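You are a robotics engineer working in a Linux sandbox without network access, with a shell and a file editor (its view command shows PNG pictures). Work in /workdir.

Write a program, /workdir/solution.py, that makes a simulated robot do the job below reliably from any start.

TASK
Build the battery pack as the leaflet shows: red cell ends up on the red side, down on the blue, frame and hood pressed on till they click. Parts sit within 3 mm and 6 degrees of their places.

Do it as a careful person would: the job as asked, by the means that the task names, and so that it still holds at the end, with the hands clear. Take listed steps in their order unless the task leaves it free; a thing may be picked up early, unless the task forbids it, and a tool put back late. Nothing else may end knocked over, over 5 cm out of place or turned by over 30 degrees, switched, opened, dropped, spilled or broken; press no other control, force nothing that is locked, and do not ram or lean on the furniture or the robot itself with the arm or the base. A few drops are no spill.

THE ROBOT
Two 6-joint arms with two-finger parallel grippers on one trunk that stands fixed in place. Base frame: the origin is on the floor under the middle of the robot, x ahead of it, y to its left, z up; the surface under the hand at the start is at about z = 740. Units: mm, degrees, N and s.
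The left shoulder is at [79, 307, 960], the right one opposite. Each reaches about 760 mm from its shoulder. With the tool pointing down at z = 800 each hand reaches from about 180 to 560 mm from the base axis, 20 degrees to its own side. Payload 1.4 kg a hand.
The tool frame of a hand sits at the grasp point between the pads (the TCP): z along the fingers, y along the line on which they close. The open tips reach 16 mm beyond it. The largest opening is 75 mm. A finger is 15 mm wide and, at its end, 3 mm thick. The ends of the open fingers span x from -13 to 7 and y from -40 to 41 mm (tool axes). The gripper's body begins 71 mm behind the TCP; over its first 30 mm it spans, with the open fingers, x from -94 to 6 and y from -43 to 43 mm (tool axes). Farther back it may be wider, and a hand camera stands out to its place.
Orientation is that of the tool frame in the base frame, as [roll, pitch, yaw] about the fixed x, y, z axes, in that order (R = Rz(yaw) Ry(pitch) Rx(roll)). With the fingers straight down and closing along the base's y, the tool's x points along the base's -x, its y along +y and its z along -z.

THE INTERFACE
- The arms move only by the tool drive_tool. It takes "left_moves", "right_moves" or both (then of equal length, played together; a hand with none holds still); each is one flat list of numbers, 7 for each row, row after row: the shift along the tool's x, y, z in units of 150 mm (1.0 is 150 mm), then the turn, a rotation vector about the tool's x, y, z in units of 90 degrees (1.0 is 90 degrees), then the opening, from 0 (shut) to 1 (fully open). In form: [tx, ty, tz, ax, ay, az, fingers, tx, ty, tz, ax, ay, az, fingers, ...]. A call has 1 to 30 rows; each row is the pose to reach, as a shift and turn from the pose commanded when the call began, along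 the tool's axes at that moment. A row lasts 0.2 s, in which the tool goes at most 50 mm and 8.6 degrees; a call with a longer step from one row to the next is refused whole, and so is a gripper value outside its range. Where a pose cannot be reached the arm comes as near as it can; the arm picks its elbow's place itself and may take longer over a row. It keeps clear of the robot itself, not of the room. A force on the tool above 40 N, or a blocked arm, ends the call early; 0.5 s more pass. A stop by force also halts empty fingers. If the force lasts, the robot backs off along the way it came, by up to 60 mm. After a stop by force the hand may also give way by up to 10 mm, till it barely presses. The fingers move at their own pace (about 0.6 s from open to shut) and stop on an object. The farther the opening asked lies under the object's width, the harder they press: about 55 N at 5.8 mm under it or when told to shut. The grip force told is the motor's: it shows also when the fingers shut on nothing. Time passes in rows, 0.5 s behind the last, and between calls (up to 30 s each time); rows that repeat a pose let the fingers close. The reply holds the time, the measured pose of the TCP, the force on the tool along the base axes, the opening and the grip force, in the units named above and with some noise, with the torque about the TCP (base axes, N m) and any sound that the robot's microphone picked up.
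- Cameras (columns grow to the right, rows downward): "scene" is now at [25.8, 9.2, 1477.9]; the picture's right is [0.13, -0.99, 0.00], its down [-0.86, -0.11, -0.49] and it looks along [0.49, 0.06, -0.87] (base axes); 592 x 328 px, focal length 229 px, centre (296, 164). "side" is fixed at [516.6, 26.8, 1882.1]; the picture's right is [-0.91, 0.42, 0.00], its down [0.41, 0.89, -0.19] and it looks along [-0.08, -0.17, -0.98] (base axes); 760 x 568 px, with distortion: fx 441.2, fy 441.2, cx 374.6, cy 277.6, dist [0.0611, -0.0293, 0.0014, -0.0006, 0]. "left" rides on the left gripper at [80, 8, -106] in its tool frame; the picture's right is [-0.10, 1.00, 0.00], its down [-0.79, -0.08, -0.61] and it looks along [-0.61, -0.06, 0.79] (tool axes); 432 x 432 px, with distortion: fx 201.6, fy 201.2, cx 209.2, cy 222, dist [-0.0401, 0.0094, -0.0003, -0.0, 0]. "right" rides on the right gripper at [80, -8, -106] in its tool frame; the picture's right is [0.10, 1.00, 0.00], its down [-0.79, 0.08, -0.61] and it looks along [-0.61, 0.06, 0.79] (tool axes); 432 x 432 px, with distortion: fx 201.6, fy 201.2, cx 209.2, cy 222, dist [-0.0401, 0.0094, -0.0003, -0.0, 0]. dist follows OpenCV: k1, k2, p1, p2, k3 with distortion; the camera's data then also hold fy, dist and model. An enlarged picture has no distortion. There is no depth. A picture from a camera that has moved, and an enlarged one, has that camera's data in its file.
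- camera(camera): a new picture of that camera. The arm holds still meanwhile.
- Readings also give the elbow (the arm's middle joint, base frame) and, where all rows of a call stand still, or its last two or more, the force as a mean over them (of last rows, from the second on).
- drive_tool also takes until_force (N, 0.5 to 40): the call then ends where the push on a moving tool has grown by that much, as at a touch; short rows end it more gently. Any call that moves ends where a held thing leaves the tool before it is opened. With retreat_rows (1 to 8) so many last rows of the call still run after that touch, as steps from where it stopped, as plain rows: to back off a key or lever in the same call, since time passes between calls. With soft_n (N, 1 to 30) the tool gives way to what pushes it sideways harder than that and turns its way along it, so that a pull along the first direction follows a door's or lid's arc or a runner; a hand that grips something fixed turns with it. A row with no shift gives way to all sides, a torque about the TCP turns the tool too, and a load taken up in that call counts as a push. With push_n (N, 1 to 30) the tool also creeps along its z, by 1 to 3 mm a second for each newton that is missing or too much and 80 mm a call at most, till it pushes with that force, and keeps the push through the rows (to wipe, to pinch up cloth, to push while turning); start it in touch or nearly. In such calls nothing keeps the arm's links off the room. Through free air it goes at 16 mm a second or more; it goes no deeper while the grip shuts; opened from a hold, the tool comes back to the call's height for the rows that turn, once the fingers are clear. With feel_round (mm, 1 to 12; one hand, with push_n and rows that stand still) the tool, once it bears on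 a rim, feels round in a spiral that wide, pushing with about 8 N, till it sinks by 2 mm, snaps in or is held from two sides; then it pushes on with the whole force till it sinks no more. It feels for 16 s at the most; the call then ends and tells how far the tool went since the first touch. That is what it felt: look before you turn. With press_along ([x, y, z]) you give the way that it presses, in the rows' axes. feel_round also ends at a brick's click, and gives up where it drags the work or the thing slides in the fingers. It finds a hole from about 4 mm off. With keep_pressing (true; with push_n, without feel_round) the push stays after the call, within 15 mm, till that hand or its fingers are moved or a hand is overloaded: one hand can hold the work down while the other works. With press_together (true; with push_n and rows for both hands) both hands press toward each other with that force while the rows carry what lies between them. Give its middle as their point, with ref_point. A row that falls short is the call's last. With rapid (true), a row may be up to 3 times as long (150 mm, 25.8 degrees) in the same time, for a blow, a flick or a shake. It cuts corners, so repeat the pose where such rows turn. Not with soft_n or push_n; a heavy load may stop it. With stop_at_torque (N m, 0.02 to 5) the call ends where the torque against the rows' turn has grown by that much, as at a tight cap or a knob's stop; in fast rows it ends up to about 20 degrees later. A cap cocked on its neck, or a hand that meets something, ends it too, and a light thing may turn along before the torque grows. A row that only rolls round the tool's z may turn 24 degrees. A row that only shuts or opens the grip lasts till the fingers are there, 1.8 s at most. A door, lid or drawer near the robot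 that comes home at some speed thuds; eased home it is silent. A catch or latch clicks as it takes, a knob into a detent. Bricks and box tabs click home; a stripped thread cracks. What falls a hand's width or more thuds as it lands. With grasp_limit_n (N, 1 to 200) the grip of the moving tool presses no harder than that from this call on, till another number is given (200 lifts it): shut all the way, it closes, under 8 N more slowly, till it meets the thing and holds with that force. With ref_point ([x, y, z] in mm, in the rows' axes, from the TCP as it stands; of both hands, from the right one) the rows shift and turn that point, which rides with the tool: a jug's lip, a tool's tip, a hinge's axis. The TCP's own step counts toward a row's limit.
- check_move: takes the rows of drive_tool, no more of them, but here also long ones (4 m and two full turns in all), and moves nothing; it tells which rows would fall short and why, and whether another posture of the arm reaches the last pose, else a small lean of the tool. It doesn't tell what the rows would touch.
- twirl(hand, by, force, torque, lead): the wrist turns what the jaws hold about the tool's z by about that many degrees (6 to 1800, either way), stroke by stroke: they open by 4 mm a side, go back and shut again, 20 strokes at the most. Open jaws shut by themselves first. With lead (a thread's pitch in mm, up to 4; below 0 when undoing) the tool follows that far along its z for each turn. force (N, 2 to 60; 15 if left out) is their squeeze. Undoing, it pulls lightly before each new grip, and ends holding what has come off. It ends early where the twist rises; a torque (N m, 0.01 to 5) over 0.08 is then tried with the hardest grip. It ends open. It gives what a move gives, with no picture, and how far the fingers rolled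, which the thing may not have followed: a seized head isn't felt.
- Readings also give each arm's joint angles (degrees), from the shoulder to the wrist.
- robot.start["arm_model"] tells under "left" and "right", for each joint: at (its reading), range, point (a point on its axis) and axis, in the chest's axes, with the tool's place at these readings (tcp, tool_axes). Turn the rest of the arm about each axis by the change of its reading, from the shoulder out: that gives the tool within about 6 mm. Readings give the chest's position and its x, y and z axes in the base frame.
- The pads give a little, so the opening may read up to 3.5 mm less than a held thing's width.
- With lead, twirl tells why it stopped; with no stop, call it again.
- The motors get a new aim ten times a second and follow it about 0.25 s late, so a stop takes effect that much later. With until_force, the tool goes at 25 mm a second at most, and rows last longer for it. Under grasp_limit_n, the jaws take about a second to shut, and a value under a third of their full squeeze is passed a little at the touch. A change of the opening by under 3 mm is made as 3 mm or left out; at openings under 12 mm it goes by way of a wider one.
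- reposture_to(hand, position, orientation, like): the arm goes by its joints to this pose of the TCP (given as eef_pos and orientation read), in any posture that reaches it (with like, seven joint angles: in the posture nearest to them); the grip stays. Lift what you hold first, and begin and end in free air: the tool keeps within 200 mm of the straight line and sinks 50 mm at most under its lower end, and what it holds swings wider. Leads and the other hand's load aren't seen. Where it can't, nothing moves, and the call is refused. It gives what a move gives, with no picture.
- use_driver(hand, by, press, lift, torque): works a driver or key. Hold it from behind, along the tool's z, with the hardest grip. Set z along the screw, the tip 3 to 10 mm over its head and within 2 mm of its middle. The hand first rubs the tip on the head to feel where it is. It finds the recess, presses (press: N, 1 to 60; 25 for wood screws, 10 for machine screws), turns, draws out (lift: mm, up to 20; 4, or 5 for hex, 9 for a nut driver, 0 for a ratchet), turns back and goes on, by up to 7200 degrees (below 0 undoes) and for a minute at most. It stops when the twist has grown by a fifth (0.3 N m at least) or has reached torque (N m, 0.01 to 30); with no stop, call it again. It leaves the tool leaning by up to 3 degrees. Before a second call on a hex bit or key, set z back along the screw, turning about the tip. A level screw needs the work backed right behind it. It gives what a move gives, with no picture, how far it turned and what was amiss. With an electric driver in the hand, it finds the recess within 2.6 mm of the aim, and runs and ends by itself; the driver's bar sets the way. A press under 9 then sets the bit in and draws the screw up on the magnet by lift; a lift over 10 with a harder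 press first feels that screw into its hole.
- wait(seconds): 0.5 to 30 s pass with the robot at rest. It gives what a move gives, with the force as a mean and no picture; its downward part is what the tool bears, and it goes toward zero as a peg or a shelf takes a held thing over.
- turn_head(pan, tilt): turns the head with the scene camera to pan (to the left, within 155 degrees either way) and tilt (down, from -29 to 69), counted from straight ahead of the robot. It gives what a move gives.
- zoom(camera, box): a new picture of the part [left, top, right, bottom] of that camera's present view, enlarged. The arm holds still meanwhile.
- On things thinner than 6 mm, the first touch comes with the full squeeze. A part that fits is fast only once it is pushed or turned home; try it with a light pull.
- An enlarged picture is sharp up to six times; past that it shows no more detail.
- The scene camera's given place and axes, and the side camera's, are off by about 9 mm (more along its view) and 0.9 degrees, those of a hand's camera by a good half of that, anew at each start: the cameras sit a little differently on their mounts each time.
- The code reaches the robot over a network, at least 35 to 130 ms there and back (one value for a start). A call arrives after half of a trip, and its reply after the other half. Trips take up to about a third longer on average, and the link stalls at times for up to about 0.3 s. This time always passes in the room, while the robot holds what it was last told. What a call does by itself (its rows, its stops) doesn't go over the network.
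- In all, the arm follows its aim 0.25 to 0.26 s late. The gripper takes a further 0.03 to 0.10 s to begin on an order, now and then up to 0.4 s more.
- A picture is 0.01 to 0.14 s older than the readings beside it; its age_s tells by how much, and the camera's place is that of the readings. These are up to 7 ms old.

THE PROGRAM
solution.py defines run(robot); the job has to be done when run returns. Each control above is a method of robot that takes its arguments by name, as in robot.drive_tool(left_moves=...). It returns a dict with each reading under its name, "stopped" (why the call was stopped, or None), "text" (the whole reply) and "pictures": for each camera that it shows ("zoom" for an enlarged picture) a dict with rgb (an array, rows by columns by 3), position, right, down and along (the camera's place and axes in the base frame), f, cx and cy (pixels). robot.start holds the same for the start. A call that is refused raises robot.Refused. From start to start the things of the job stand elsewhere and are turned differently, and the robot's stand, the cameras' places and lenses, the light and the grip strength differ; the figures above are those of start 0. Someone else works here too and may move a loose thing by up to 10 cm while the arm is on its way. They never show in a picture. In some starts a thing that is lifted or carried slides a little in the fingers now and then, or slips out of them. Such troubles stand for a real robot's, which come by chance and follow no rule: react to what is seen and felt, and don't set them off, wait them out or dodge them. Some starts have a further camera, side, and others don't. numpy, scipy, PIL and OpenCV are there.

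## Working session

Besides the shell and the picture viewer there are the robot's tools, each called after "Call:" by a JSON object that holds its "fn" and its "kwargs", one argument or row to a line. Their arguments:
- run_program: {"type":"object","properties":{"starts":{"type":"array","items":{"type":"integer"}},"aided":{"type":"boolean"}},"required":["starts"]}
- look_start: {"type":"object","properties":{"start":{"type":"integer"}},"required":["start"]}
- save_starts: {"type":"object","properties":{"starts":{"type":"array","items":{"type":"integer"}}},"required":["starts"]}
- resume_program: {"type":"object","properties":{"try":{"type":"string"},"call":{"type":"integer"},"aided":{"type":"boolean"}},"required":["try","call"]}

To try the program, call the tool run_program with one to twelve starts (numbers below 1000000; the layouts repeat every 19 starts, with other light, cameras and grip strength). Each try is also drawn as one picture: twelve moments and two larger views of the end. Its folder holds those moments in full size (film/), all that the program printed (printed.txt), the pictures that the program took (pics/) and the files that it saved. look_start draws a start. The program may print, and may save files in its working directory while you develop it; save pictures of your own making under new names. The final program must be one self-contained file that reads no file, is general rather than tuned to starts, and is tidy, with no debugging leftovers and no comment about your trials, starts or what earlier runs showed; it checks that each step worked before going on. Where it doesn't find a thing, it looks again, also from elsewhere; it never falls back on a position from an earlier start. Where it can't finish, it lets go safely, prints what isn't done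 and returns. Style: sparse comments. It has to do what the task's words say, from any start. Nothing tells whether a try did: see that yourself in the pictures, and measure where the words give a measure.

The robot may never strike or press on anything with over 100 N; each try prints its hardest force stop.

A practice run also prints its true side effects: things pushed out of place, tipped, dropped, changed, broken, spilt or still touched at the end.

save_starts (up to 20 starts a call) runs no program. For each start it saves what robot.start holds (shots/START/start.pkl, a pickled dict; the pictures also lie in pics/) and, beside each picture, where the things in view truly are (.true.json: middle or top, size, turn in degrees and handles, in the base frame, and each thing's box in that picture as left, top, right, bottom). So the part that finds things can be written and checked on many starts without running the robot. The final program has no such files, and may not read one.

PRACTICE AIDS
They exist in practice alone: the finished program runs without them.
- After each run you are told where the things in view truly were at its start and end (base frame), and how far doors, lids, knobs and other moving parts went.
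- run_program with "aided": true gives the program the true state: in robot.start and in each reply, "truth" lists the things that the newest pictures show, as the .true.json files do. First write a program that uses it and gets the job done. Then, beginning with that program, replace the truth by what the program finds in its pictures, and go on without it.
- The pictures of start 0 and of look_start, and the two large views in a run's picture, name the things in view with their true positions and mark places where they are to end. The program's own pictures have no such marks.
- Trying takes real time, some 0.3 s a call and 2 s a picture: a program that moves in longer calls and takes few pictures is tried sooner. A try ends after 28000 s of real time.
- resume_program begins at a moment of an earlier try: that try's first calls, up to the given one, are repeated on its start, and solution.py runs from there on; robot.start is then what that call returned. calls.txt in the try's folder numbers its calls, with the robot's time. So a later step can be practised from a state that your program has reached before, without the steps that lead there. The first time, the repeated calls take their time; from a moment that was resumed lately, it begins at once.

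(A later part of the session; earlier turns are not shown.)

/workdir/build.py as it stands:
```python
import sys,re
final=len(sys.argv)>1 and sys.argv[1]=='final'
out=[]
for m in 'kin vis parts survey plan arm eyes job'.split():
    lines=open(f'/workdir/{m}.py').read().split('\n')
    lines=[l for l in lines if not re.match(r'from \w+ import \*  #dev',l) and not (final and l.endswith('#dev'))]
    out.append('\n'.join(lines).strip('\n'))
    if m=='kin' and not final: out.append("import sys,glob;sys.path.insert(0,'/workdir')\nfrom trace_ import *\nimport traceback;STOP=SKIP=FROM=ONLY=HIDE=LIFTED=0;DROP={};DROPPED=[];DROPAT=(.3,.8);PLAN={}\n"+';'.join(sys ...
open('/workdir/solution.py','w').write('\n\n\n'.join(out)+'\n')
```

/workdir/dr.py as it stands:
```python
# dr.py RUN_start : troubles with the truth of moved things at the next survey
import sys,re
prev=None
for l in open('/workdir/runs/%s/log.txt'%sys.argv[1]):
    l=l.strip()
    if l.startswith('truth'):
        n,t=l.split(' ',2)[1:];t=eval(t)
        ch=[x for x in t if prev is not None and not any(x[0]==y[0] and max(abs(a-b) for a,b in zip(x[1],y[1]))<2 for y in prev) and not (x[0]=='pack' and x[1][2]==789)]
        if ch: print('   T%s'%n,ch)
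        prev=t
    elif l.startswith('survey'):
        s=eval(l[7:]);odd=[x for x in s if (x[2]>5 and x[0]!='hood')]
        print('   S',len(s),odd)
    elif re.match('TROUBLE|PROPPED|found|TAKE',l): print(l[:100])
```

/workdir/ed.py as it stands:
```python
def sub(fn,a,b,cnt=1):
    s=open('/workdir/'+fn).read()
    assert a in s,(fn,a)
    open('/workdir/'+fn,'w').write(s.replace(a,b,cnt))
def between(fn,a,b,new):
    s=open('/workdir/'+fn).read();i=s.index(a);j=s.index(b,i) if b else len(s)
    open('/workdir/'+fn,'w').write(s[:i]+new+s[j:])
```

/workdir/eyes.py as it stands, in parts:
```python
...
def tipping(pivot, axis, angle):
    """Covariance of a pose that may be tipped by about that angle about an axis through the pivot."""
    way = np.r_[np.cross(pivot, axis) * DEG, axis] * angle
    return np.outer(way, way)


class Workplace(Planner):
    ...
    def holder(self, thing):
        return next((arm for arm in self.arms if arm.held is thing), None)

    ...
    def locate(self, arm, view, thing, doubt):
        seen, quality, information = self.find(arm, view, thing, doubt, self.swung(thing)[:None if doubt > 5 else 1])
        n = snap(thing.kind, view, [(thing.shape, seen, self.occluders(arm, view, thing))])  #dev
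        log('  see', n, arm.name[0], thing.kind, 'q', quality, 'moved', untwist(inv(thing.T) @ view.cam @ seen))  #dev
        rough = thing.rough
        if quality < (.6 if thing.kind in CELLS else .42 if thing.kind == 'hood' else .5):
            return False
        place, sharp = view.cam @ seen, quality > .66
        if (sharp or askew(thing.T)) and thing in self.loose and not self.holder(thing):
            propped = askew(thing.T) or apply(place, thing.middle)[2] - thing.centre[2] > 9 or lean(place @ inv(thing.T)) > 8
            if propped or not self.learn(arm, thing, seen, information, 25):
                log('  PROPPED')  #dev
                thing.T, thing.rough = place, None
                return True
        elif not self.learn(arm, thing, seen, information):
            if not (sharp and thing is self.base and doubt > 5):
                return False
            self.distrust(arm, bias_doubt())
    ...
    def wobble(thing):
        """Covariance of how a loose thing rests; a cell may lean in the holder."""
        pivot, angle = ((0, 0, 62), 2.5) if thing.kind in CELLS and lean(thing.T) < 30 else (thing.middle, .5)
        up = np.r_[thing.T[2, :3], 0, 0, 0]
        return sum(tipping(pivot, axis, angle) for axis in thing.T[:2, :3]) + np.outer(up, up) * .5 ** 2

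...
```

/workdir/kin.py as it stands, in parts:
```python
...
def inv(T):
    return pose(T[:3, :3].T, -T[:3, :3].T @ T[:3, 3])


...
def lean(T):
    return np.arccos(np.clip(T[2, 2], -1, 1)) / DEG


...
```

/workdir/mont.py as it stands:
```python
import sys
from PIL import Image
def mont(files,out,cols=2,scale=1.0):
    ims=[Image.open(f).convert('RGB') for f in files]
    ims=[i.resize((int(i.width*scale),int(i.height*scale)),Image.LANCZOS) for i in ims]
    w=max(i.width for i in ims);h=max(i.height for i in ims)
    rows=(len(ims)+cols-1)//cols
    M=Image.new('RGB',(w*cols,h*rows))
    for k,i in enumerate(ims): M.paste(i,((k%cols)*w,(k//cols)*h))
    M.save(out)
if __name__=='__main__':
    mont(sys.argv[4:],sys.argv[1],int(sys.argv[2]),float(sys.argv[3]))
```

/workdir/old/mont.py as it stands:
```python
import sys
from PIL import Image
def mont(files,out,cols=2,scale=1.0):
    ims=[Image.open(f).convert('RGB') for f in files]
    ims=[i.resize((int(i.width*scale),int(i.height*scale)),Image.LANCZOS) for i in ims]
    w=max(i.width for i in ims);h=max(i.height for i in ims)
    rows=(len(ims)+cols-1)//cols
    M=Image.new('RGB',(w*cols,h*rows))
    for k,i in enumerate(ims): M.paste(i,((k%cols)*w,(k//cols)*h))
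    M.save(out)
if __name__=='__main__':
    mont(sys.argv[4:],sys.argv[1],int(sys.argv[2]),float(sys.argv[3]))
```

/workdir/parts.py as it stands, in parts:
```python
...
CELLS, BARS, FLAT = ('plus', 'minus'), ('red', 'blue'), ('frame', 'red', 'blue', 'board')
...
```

Call:
{"fn": "resume_program", "kwargs": {
  "try": "043_start97",
  "call": 602,
  "aided": true
}}

```text
start 97: the program ran to its end; ended at 1544 s after 211 calls; force stops 0; side effects: none; picture: runs/048_start97/film.png
truly, at the start (base frame, mm): green pack cell middle [457.0, 298.0, 775.0], turned -2.0 degrees; green pack cell middle [441.0, 24.0, 775.0], turned 162.0 degrees; green pack cell middle [647.0, 108.0, 775.0], turned -110.0 degrees; green pack cell middle [485.0, 140.0, 779.0], turned -90.0 degrees; green pack cell middle [435.0, 190.0, 779.0], turned -90.0 degrees; green pack cell middle [485.0, 240.0, 779.0], turned -90.0 degrees; red bus bar middle [444.0, -323.0, 754.0], turned -161.0 degrees; blue bus bar middle [453.0, -153.0, 754.0], turned 105.0 degrees; green circuit board middle [355.0, -200.0, 749.0], turned 82.0 degrees; white spacer frame middle [495.0, -516.0, 749.0], turned 145.0 degrees; clear pack hood middle [224.0, -263.0, 773.0], turned 104.0 degrees; thing middle [521.0, 515.0, 778.0], turned -90.0 degrees; yellow cell holder middle [460.0, 190.0, 751.0], turned -90.0 degrees; pack base middle [580.0, -90.0, 781.0], turned -90.0 degrees; thing middle [627.0, 515.0, 778.0], turned -90.0 degrees; thing middle [521.0, 725.0, 778.0], turned -90.0 degrees
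truly, at the end (base frame, mm): green pack cell middle [567.0, -64.0, 789.0], turned -42.0 degrees; green pack cell middle [567.0, -90.0, 789.0], turned 143.0 degrees; green pack cell middle [567.0, -116.0, 789.0], turned -131.0 degrees; green pack cell middle [593.0, -90.0, 789.0], turned -121.0 degrees; green pack cell middle [593.0, -116.0, 789.0], turned -121.0 degrees; green pack cell middle [593.0, -64.0, 789.0], turned -143.0 degrees; red bus bar middle [567.0, -90.0, 838.0], turned -90.0 degrees; blue bus bar middle [593.0, -90.0, 838.0], turned -90.0 degrees; green circuit board middle [580.0, -90.0, 842.0], turned -90.0 degrees; white spacer frame middle [580.0, -90.0, 822.0], turned -90.0 degrees; clear pack hood middle [580.0, -90.0, 824.0], turned -90.0 degrees
Setback: the hood is not where it was
The pack is built.
```

```bash
cd /workdir; mkdir -p old/v048 && cp kin.py vis.py parts.py survey.py plan.py arm.py eyes.py job.py old/v048/; python3 dr.py 047_start103 | cut -c1-200; V='offset\|  chi \|  mv \|LAG\|truth' ./lg 047_start103 | head -120
```

```text
   S 5 [('blue', [601, -363, 750], 90)]
TAKE blue right rake q [-14.33  59.33  74.93   3.93  -4.43  -4.94] [ 5.92 77.51 -2.15] [719.8]
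   T1 [('bus', [595, -347, 750], 90, -70)]
   S 5 [('blue', [597, -348, 750], 90)]
TAKE blue right stage q [10.   64.19 63.97 38.06 50.61 72.39] cost 51.10 [754.7]
TAKE blue right stage q [ -3.98  64.57  73.26  33.67 -37.18 103.9 ] cost 28.06 [814.6]
PROPPED
TROUBLE something is in the way of the right hand [832.8]
   T2 [('bus', [547, -186, 750], 90, -15)]
   S 5 [('blue', [546, -186, 750], 89)]
TAKE blue right stage q [ -4.25  64.29  73.4   34.91 -37.26 102.19] cost 34.30 [847.2]
PROPPED
PROPPED
PROPPED
PROPPED
PROPPED
PROPPED
TROUBLE something is in the way of the right hand [887.4]
   S 5 [('blue', [546, -186, 750], 89)]
TAKE blue right stage q [ -4.25  64.26  73.44  34.88 -37.26 102.19] cost 40.28 [901.7]
PROPPED
PROPPED
PROPPED
PROPPED
PROPPED
PROPPED
PROPPED
TROUBLE something is in the way of the right hand [946.6]
   S 5 [('blue', [546, -186, 750], 89)]
TAKE blue right stage q [ -4.25  64.28  73.4   34.91 -37.26 102.19] cost 46.29 [960.9]
PROPPED
PROPPED
PROPPED
PROPPED
PROPPED
PROPPED
TROUBLE something is in the way of the right hand [1003.8]
   S 5 [('blue', [546, -186, 750], 89)]
TAKE blue right rake q [11.27 58.54 73.2  12.28 -1.13 -1.55] [ 5.91 76.74 -5.79] [1018.1]
   T6 [('bus', [493, -182, 750], 90, -17)]
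   S 5 [('blue', [495, -182, 750], 89)]
TAKE blue right stage q [ -4.23  54.1   95.62  21.45 -37.   104.55] cost 50.82 [1082.2]
TAKE blue right final q [60.4  55.82 80.55 42.12 51.98 88.08] cost 7.77 [1155.1]
 distrust left [0. 0. 0. 0. 0. 0. 0. 0. 0.] False
 distrust right [0. 0. 0. 0. 0. 0. 0. 0. 0.] False
survey [('holder', [522, 257, 751], 0), ('hood', [674, -325, 773], 89), ('board', [428, -219, 749], 0), ('red', [562, -378, 753], 0), ('blue', [601, -363, 750], 90)]
mount left [9.94 2.22 -3.75 0.09 -0.26 0.02] 0.75
 see 2 l base q 0.71 moved [3.78 -12.57 -0.37 0.42 0.1 -1.83]
 see 3 l base q 0.72 moved [2.95 1.53 0.57 -0.07 -0.23 0.24]
 see 4 l base q 0.74 moved [-2.21 -3.72 2.83 -0.55 0.09 -0.05]
mount right [2.13 0.74 -4.52 -0.38 -0.11 0.41] 0.70
 see 6 r base q 0.68 moved [-5.25 2.71 -3.76 -0.46 0.55 0.72]
 see 7 r base q 0.66 moved [1.79 -1.8 1.39 -0.04 -0.19 0.01]
 see 8 r base q 0.67 moved [1.75 -0.89 -0.81 -0.16 -0.07 -0.38]
 see 9 r blue q 0.71 moved [1.42 -0.19 6.21 0.43 0.48 0.1 ]
TAKE blue right rake q [-14.33 59.33 74.93 3.93 -4.43 -4.94] [5.92 77.51 -2.15] [719.8]
 see 10 r blue q 0.75 moved [0.33 0.1 -2.65 0.11 0.45 0.68]
 see 11 r blue q 0.73 moved [-0.27 1.13 0.25 0.55 0.14 0.56]
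 servo [0.41 -0.7 -1.5 ] 0.49
 see 12 r blue q 0.81 moved [-0.24 0.12 -0.44 -0.81 0.91 0.02]
 servo [1.83 1.45 -0.69] 1.10
 see 13 r blue q 0.81 moved [-0.21 -0.21 -0.29 -0.38 0.88 -0.03]
 servo [0.58 0.23 -0.12] 0.44
 distrust left [-0.11 -0.13 -0.02 0.13 0.08 0.17 0.08 1.71 -0.97] False
 distrust right [0.04 -0.36 0.31 0.56 0.02 0.23 0.73 -0.33 0.16] False
survey [('holder', [530, 250, 751], 0), ('hood', [675, -334, 773], 89), ('board', [431, -228, 749], 0), ('red', [562, -387, 753], 0), ('blue', [597, -348, 750], 90)]
TAKE blue right stage q [10. 64.19 63.97 38.06 50.61 72.39] cost 51.10 [754.7]
 see 14 r blue q 0.68 moved [-0.59 -0.96 1.34 0.78 -0.94 0.03]
 see 15 r blue q 0.70 moved [0.17 -0.32 -0.62 -0.14 -0.45 0.09]
 servo [-0.48 -0.26 -0.12] 0.53
 see 16 r blue q 0.78 moved [-0.36 -0.5 0.18 -0.09 0.08 0.04]
 servo [1.26 0.37 1.02] 0.56
 gripped 7.20 8
 see 17 r blue q 0.68 moved [0.2 0.42 1.14 -0.23 -0.42 0.08]
 see 18 r blue q 0.67 moved [0.92 0.74 0.29 0.34 -0.81 -0.89]
 push 1 moved [0.93 -1.49 0.86] clicks 0
 down [-1.15 2.47 0.37 0.17 0.28 0.46] 7.20
 see 19 r blue q 0.73 moved [-0.12 0.76 -0.97 0.02 0.14 0.18]
TAKE blue right stage q [-3.98 64.57 73.26 33.67 -37.18 103.9 ] cost 28.06 [814.6]
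 see 20 r blue q 0.77 moved [1.69 -3.02 -0.64 -0.09 6.45 0.01]
 GATE 62.51
 PROPPED
 see 21 r blue q 0.63 moved [0.19 0.45 1.16 -0.41 0.25 -1.76]
 servo [0.95 -1.53 -0. ] 1.03
 see 22 r blue q 0.65 moved [-0.13 -0.24 -0.21 0.22 -2.67 1.51]
 servo [-3.99 -1.04 -16.09] 1.61
 see 23 r blue q 0.66 moved [-0.17 0.11 0.19 0.07 -1.81 1.07]
 servo [-3.39 -0.93 -15.8 ] 2.10
 see 24 r blue q 0.66 moved [-0.06 -0.02 0.04 0.04 -1.44 0.7 ]
 servo [-2.98 -0.88 -15.55] 2.49
TROUBLE something is in the way of the right hand [832.8] 
 distrust left [0.02 0. 0. 0. -0.02 -0.03 -0.09 -0.03 0.01] False
 distrust right [-0.12 1.09 0.05 -1.18 -1.73 -0.04 -1.44 0.17 3.12] False
survey [('holder', [530, 251, 751], 0), ('hood', [675, -333, 773], 89), ('board', [431, -227, 749], 0), ('red', [563, -387, 753], 0), ('blue', [546, -186, 750], 89)]
TAKE blue right stage q [-4.25 64.29 73.4 34.91 -37.26 102.19] cost 34.30 [847.2]
 see 25 r blue q 0.77 moved [1.31 -0.57 -5.19 0.28 8.33 -0.21]
 PROPPED
 see 26 r blue q 0.62 moved [-0.2 1.32 2.16 -0.25 0.23 -1.45]
 PROPPED
 servo [0.44 -2.9 -0.2 ] 1.63
 see 27 r blue q 0.54 moved [0.34 0.25 -0.02 -0.02 0.21 -0.85]
 PROPPED
 servo [0.31 -0.55 0.01] 2.23
 see 28 r blue q 0.55 moved [2.15 -1.34 -1.4 -0.24 0.9 -0.57]
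 PROPPED
 servo [-2.36 1.52 -28.53] 1.12
 see 29 r blue q 0.56 moved [0.77 -0.45 -0.85 -0.19 -0.18 -0.44]
 PROPPED
 servo [-5.73 2.03 -29.34] 1.46
 see 30 r blue q 0.57 moved [0.28 -0.28 -0.01 -0.15 -0.33 -0.47]
 PROPPED
 servo [-5.35 2.15 -30.2 ] 1.65
TROUBLE something is in the way of the right hand [887.4] 
 distrust left [0. 0. 0. 0. 0. 0. 0. 0. 0.] False
 distrust right [0. 0. 0. 0. 0. 0. 0. 0. 0.] False
survey [('holder', [530, 251, 751], 0), ('hood', [675, -333, 773], 90), ('board', [431, -227, 749], 0), ('red', [563, -387, 753], 0), ('blue', [546, -186, 750], 89)]
TAKE blue right stage q [-4.25 64.26 73.44 34.88 -37.26 102.19] cost 40.28 [901.7]
 see 31 r blue q 0.76 moved [1.41 -0.76 -5.48 0.26 8.22 -0.17]
 PROPPED
 see 32 r blue q 0.56 moved [-0.38 1.66 2.36 -0.19 0.41 -1.37]
 PROPPED
 servo [1.54 -1.48 1.3 ] 1.07
 see 33 r blue q 0.59 moved [0.15 0.11 -0.07 -0.13 0.41 -1. ]
 PROPPED
 servo [1.95 -1.14 1.14] 2.10
 see 34 r blue q 0.58 moved [0.27 -0.16 0.04 -0.01 0.5 -0.3 ]
 PROPPED
 servo [-0.29 -0.47 -1.94] 2.12
 see 35 r blue q 0.54 moved [2.5 -1.08 -1.46 -0.34 0.46 -0.54]
 PROPPED
 servo [-3.07 1.92 -31.89] 2.20
 see 36 r blue q 0.55 moved [0.65 -0.39 -1.14 -0.02 0.16 -0.13]
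 PROPPED
 servo [-3.77 2.11 -31.94] 1.70
 see 37 r blue q 0.56 moved [0.01 0.01 -0.09 -0.03 -0.11 -0.19]
 PROPPED
 servo [-3.29 2. -32.42] 1.96
TROUBLE something is in the way of the right hand [946.6] 
 distrust left [0. 0. 0. 0. 0. 0. 0. 0. 0.] False
 distrust right [0. 0. 0. 0. 0. 0. 0. 0. 0.] False
survey [('holder', [530, 251, 751], 0), ('hood', [675, -333, 773], 90), ('board', [431, -227, 749], 0), ('red', [563, -387, 753], 0), ('blue', [546, -186, 750], 89)]
TAKE blue right stage q [-4.25 64.28 73.4 34.91 -37.26 102.19] cost 46.29 [960.9]
 see 38 r blue q 0.77 moved [1.36 -0.73 -5.39 0.19 8.56 -0.25]
 PROPPED
 see 39 r blue q 0.62 moved [-0.22 1.66 2.14 -0.17 0.47 -1.49]
 PROPPED
 servo [2.04 -2.63 1.11] 1.14
 see 40 r blue q 0.57 moved [0.16 -0.09 0.12 -0.1 0.52 -0.73]
 PROPPED
 servo [0.44 -1.05 -1.63] 1.68
 see 41 r blue q 0.53 moved [2.22 -0.79 -1.05 -0.22 0.35 -0.69]
 PROPPED
 servo [-2.6 1.14 -30.82] 1.91
 see 42 r blue q 0.54 moved [0.8 -0.55 -1.56 -0.12 -0. -0.31]
 PROPPED
 servo [-4.44 1.43 -31.32] 1.77
 see 43 r blue q 0.55 moved [0.15 -0.29 -0.22 -0.03 0.08 -0.15]
 PROPPED
 servo [-5.72 1.64 -31.81] 1.77
TROUBLE something is in the way of the right hand [1003.8] 
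 distrust left [0. 0. 0. 0. 0. 0. 0. 0. 0.] False
 distrust right [0. 0. 0. 0. 0. 0. 0. 0. 0.] False
survey [('holder', [530, 251, 751], 0), ('hood', [675, -333, 773], 89), ('board', [431, -227, 749], 0), ('red', [563, -387, 753], 0), ('blue', [546, -186, 750], 89)]
```

```bash
cd /workdir && python3 dr.py 048_start97 | cut -c1-200
```

```text
   S 2 []
TROUBLE the hood is not where it was [1187.9]
   S 2 []
PROPPED
TAKE hood right rake q [ 30.66  58.77  63.61  57.62  -0.   -44.46] [ 12.28 -96.04  71.95] [1232.1]
PROPPED
PROPPED
PROPPED
   T2 [('pack', [538, -254, 773], 90, 125)]
   S 2 []
TAKE hood right stage q [ -3.8   32.06 120.25  -5.36 -23.5  -31.76] cost 18.35 [1309.2]
   T3 [('pack', [418, -228, 773], 90, 44)]
   S 2 []
TAKE hood right final q [ 40.98  32.91 128.07  17.11  32.14 -93.46] cost 4.38 [1402.5]
```

```bash
cd /workdir && awk '/see 27 /,/see 30 /' runs/047_start103/log.txt | grep -v LAG | cut -c1-230; ls runs/047_start103/s | head -40 | tr '\n' ' '; cat kin.py | head -70
```

```text
  see 27 r blue q 0.54 moved [ 0.34  0.25 -0.02 -0.02  0.21 -0.85]
  PROPPED
   servo [ 0.31 -0.55  0.01] 2.23
    mv r dq [-0.16  5.33 -5.64  3.45 -0.43 -1.63] err [-0.23 -2.65 -0.02  3.1  -1.87  0.37] lag [ 0.02  3.44 -0.24 -2.6   1.31 -0.69]
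  see 28 r blue q 0.55 moved [ 2.15 -1.34 -1.4  -0.24  0.9  -0.57]
  PROPPED
   servo [ -2.36   1.52 -28.53] 1.12
    mv r dq [ 0.29  3.61 -0.74 -2.76  0.88 -0.56] err [-0.23 -2.79 -0.82  3.32 -1.12  0.12] lag [ 0.33  3.58  0.57 -3.69  1.44 -0.44]
  see 29 r blue q 0.56 moved [ 0.77 -0.45 -0.85 -0.19 -0.18 -0.44]
  PROPPED
   servo [ -5.73   2.03 -29.34] 1.46
    mv r dq [ 0.35  3.95 -1.81  0.    1.2  -1.38] err [-0.39 -2.93 -0.5   2.93 -1.41  0.31] lag [ 0.5   3.73  0.24 -2.86  1.74 -0.64]
  see 30 r blue q 0.57 moved [ 0.28 -0.28 -0.01 -0.15 -0.33 -0.47]
001_mount.jpg 002_base.jpg 003_base.jpg 004_base.jpg 005_mount.jpg 006_base.jpg 007_base.jpg 008_base.jpg 009_blue.jpg 010_blue.jpg 011_blue.jpg 012_blue.jpg 013_blue.jpg 014_blue.jpg 015_blue.jpg 016_blue.jpg 017_blue.jpg 018_blue.jpg 019_blue.jpg 020_blue.jpg 021_blue.jpg 022_blue.jpg 023_blue.jpg 024_blue.jpg 025_blue.jpg 026_blue.jpg 027_blue.jpg 028_blue.jpg 029_blue.jpg 030_blue.jpg 031_blue.jpg 032_blue.jpg 033_blue.jpg 034_blue.jpg 035_blue.jpg 036_blue.jpg 037_blue.jpg 038_blue.jpg 039_blue.jpg 040_blue.jpg """Builds the battery pack: cells, frame, bus bars, board and hood, each guided home by a hand camera."""
import re

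import cv2
import numpy as np
from scipy.linalg import block_diag
from scipy.spatial.transform import Rotation

DEG = np.pi / 180
TABLE = 740.
JOINT_LOW = np.array([-140, -88, 2, -88, -80, -118])
JOINT_HIGH = np.array([140, 118, 175, 88, 80, 118])
STIFFNESS = np.array([80, 80, 80, 10, 10, 10]) * 1000 * DEG ** 2  # N mm for a degree squared
WRIST = np.array([44, 0, 166.3])
LINK_RADII = [50, 50, 50, 50, 36, 36]


def rx(a):
    c, s = np.cos(a * DEG), np.sin(a * DEG)
    return np.array([[1, 0, 0], [0, c, -s], [0, s, c]])


def ry(a):
    c, s = np.cos(a * DEG), np.sin(a * DEG)
    return np.array([[c, 0, s], [0, 1, 0], [-s, 0, c]])


def rz(a):
    c, s = np.cos(a * DEG), np.sin(a * DEG)
    return np.array([[c, -s, 0], [s, c, 0], [0, 0, 1]])


def pose(R=None, p=(0, 0, 0)):
    T = np.eye(4)
    if R is not None:
        T[:3, :3] = R
    T[:3, 3] = p
    return T


def shift(x, y, z):
    return pose(None, (x, y, z))


def inv(T):
    return pose(T[:3, :3].T, -T[:3, :3].T @ T[:3, 3])


def twist(v):
    return pose(Rotation.from_rotvec(np.array(v[3:], float), degrees=True).as_matrix(), v[:3])


def untwist(T):
    return np.r_[T[:3, 3], Rotation.from_matrix(T[:3, :3]).as_rotvec(degrees=True)]


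def apply(T, P):
    return np.asarray(P, float) @ T[:3, :3].T + T[:3, 3]


def norm(v):
    return np.linalg.norm(v, axis=-1)


def lean(T):
    return np.arccos(np.clip(T[2, 2], -1, 1)) / DEG


def grid(xs, ys, zs):
    return np.array(np.meshgrid(xs, ys, zs, indexing='ij'), float).reshape(3, -1).T
```

```bash
cd /workdir && python3 mont.py /tmp/m.png 3 0.7 runs/047_start103/s/020_blue.jpg runs/047_start103/s/022_blue.jpg runs/047_start103/s/025_blue.jpg runs/047_start103/s/027_blue.jpg runs/047_start103/s/028_blue.jpg runs/047_start103/s/030_blue.jpg
```

```text
(no output)
```

View /tmp/m.png

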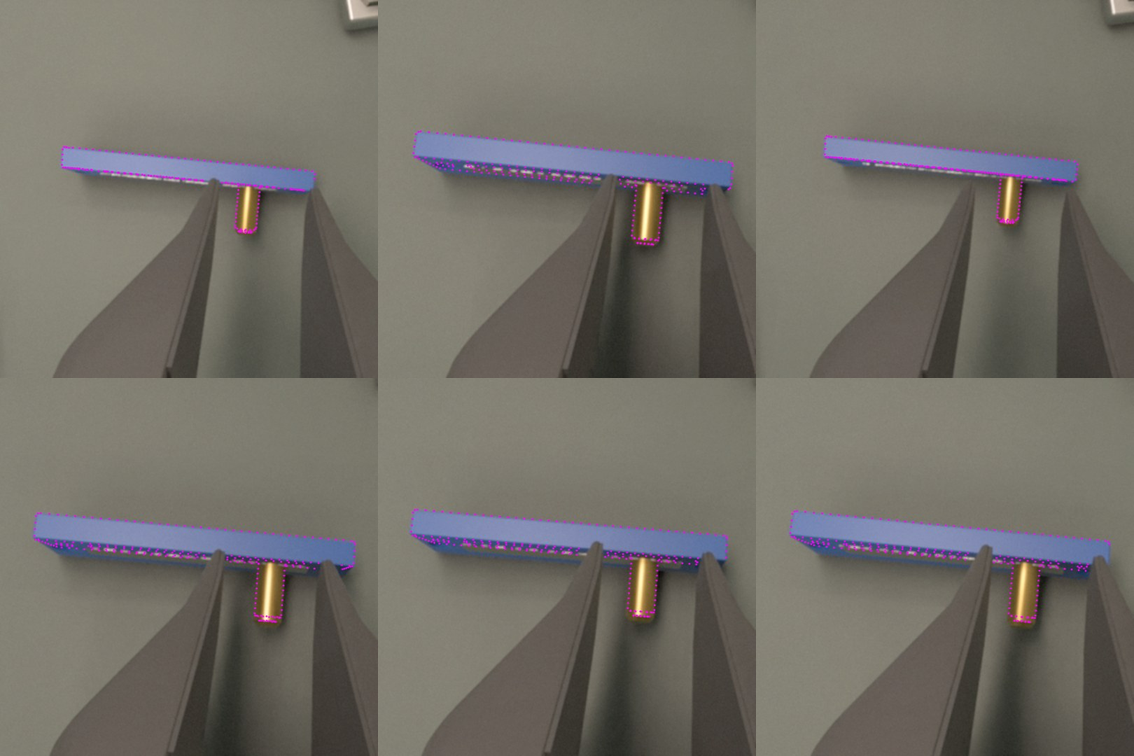

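```bash
cd /workdir && PYTHONPATH=. python3 - <<'E'
from ed import *
sub('eyes.py','''        """Covariance of how a loose thing rests; a cell may lean in the holder."""''','''        """Covariance of how a loose thing rests; a cell may lean in the holder, and a bar on its side may seem rolled."""''')
sub('eyes.py','''        up = np.r_[thing.T[2, :3], 0, 0, 0]
        return sum(tipping(pivot, axis, angle) for axis in thing.T[:2, :3]) + np.outer(up, up) * .5 ** 2''','''        up, roll = np.r_[thing.T[2, :3], 0, 0, 0], tipping(pivot, (0, 1, 0), 4 * (thing.kind in BARS and lean(thing.T) > 60))
        return sum(tipping(pivot, axis, angle) for axis in thing.T[:2, :3]) + np.outer(up, up) * .5 ** 2 + roll''')
sub('eyes.py','lean(place @ inv(thing.T)) > 8','lean(place @ inv(thing.T)) > 10')
E
python3 build.py dev STOP=5 "DROP=dict(minus=3,plus=3)" "DROPAT=(.08,.8)"
```

```text
(no output)
```

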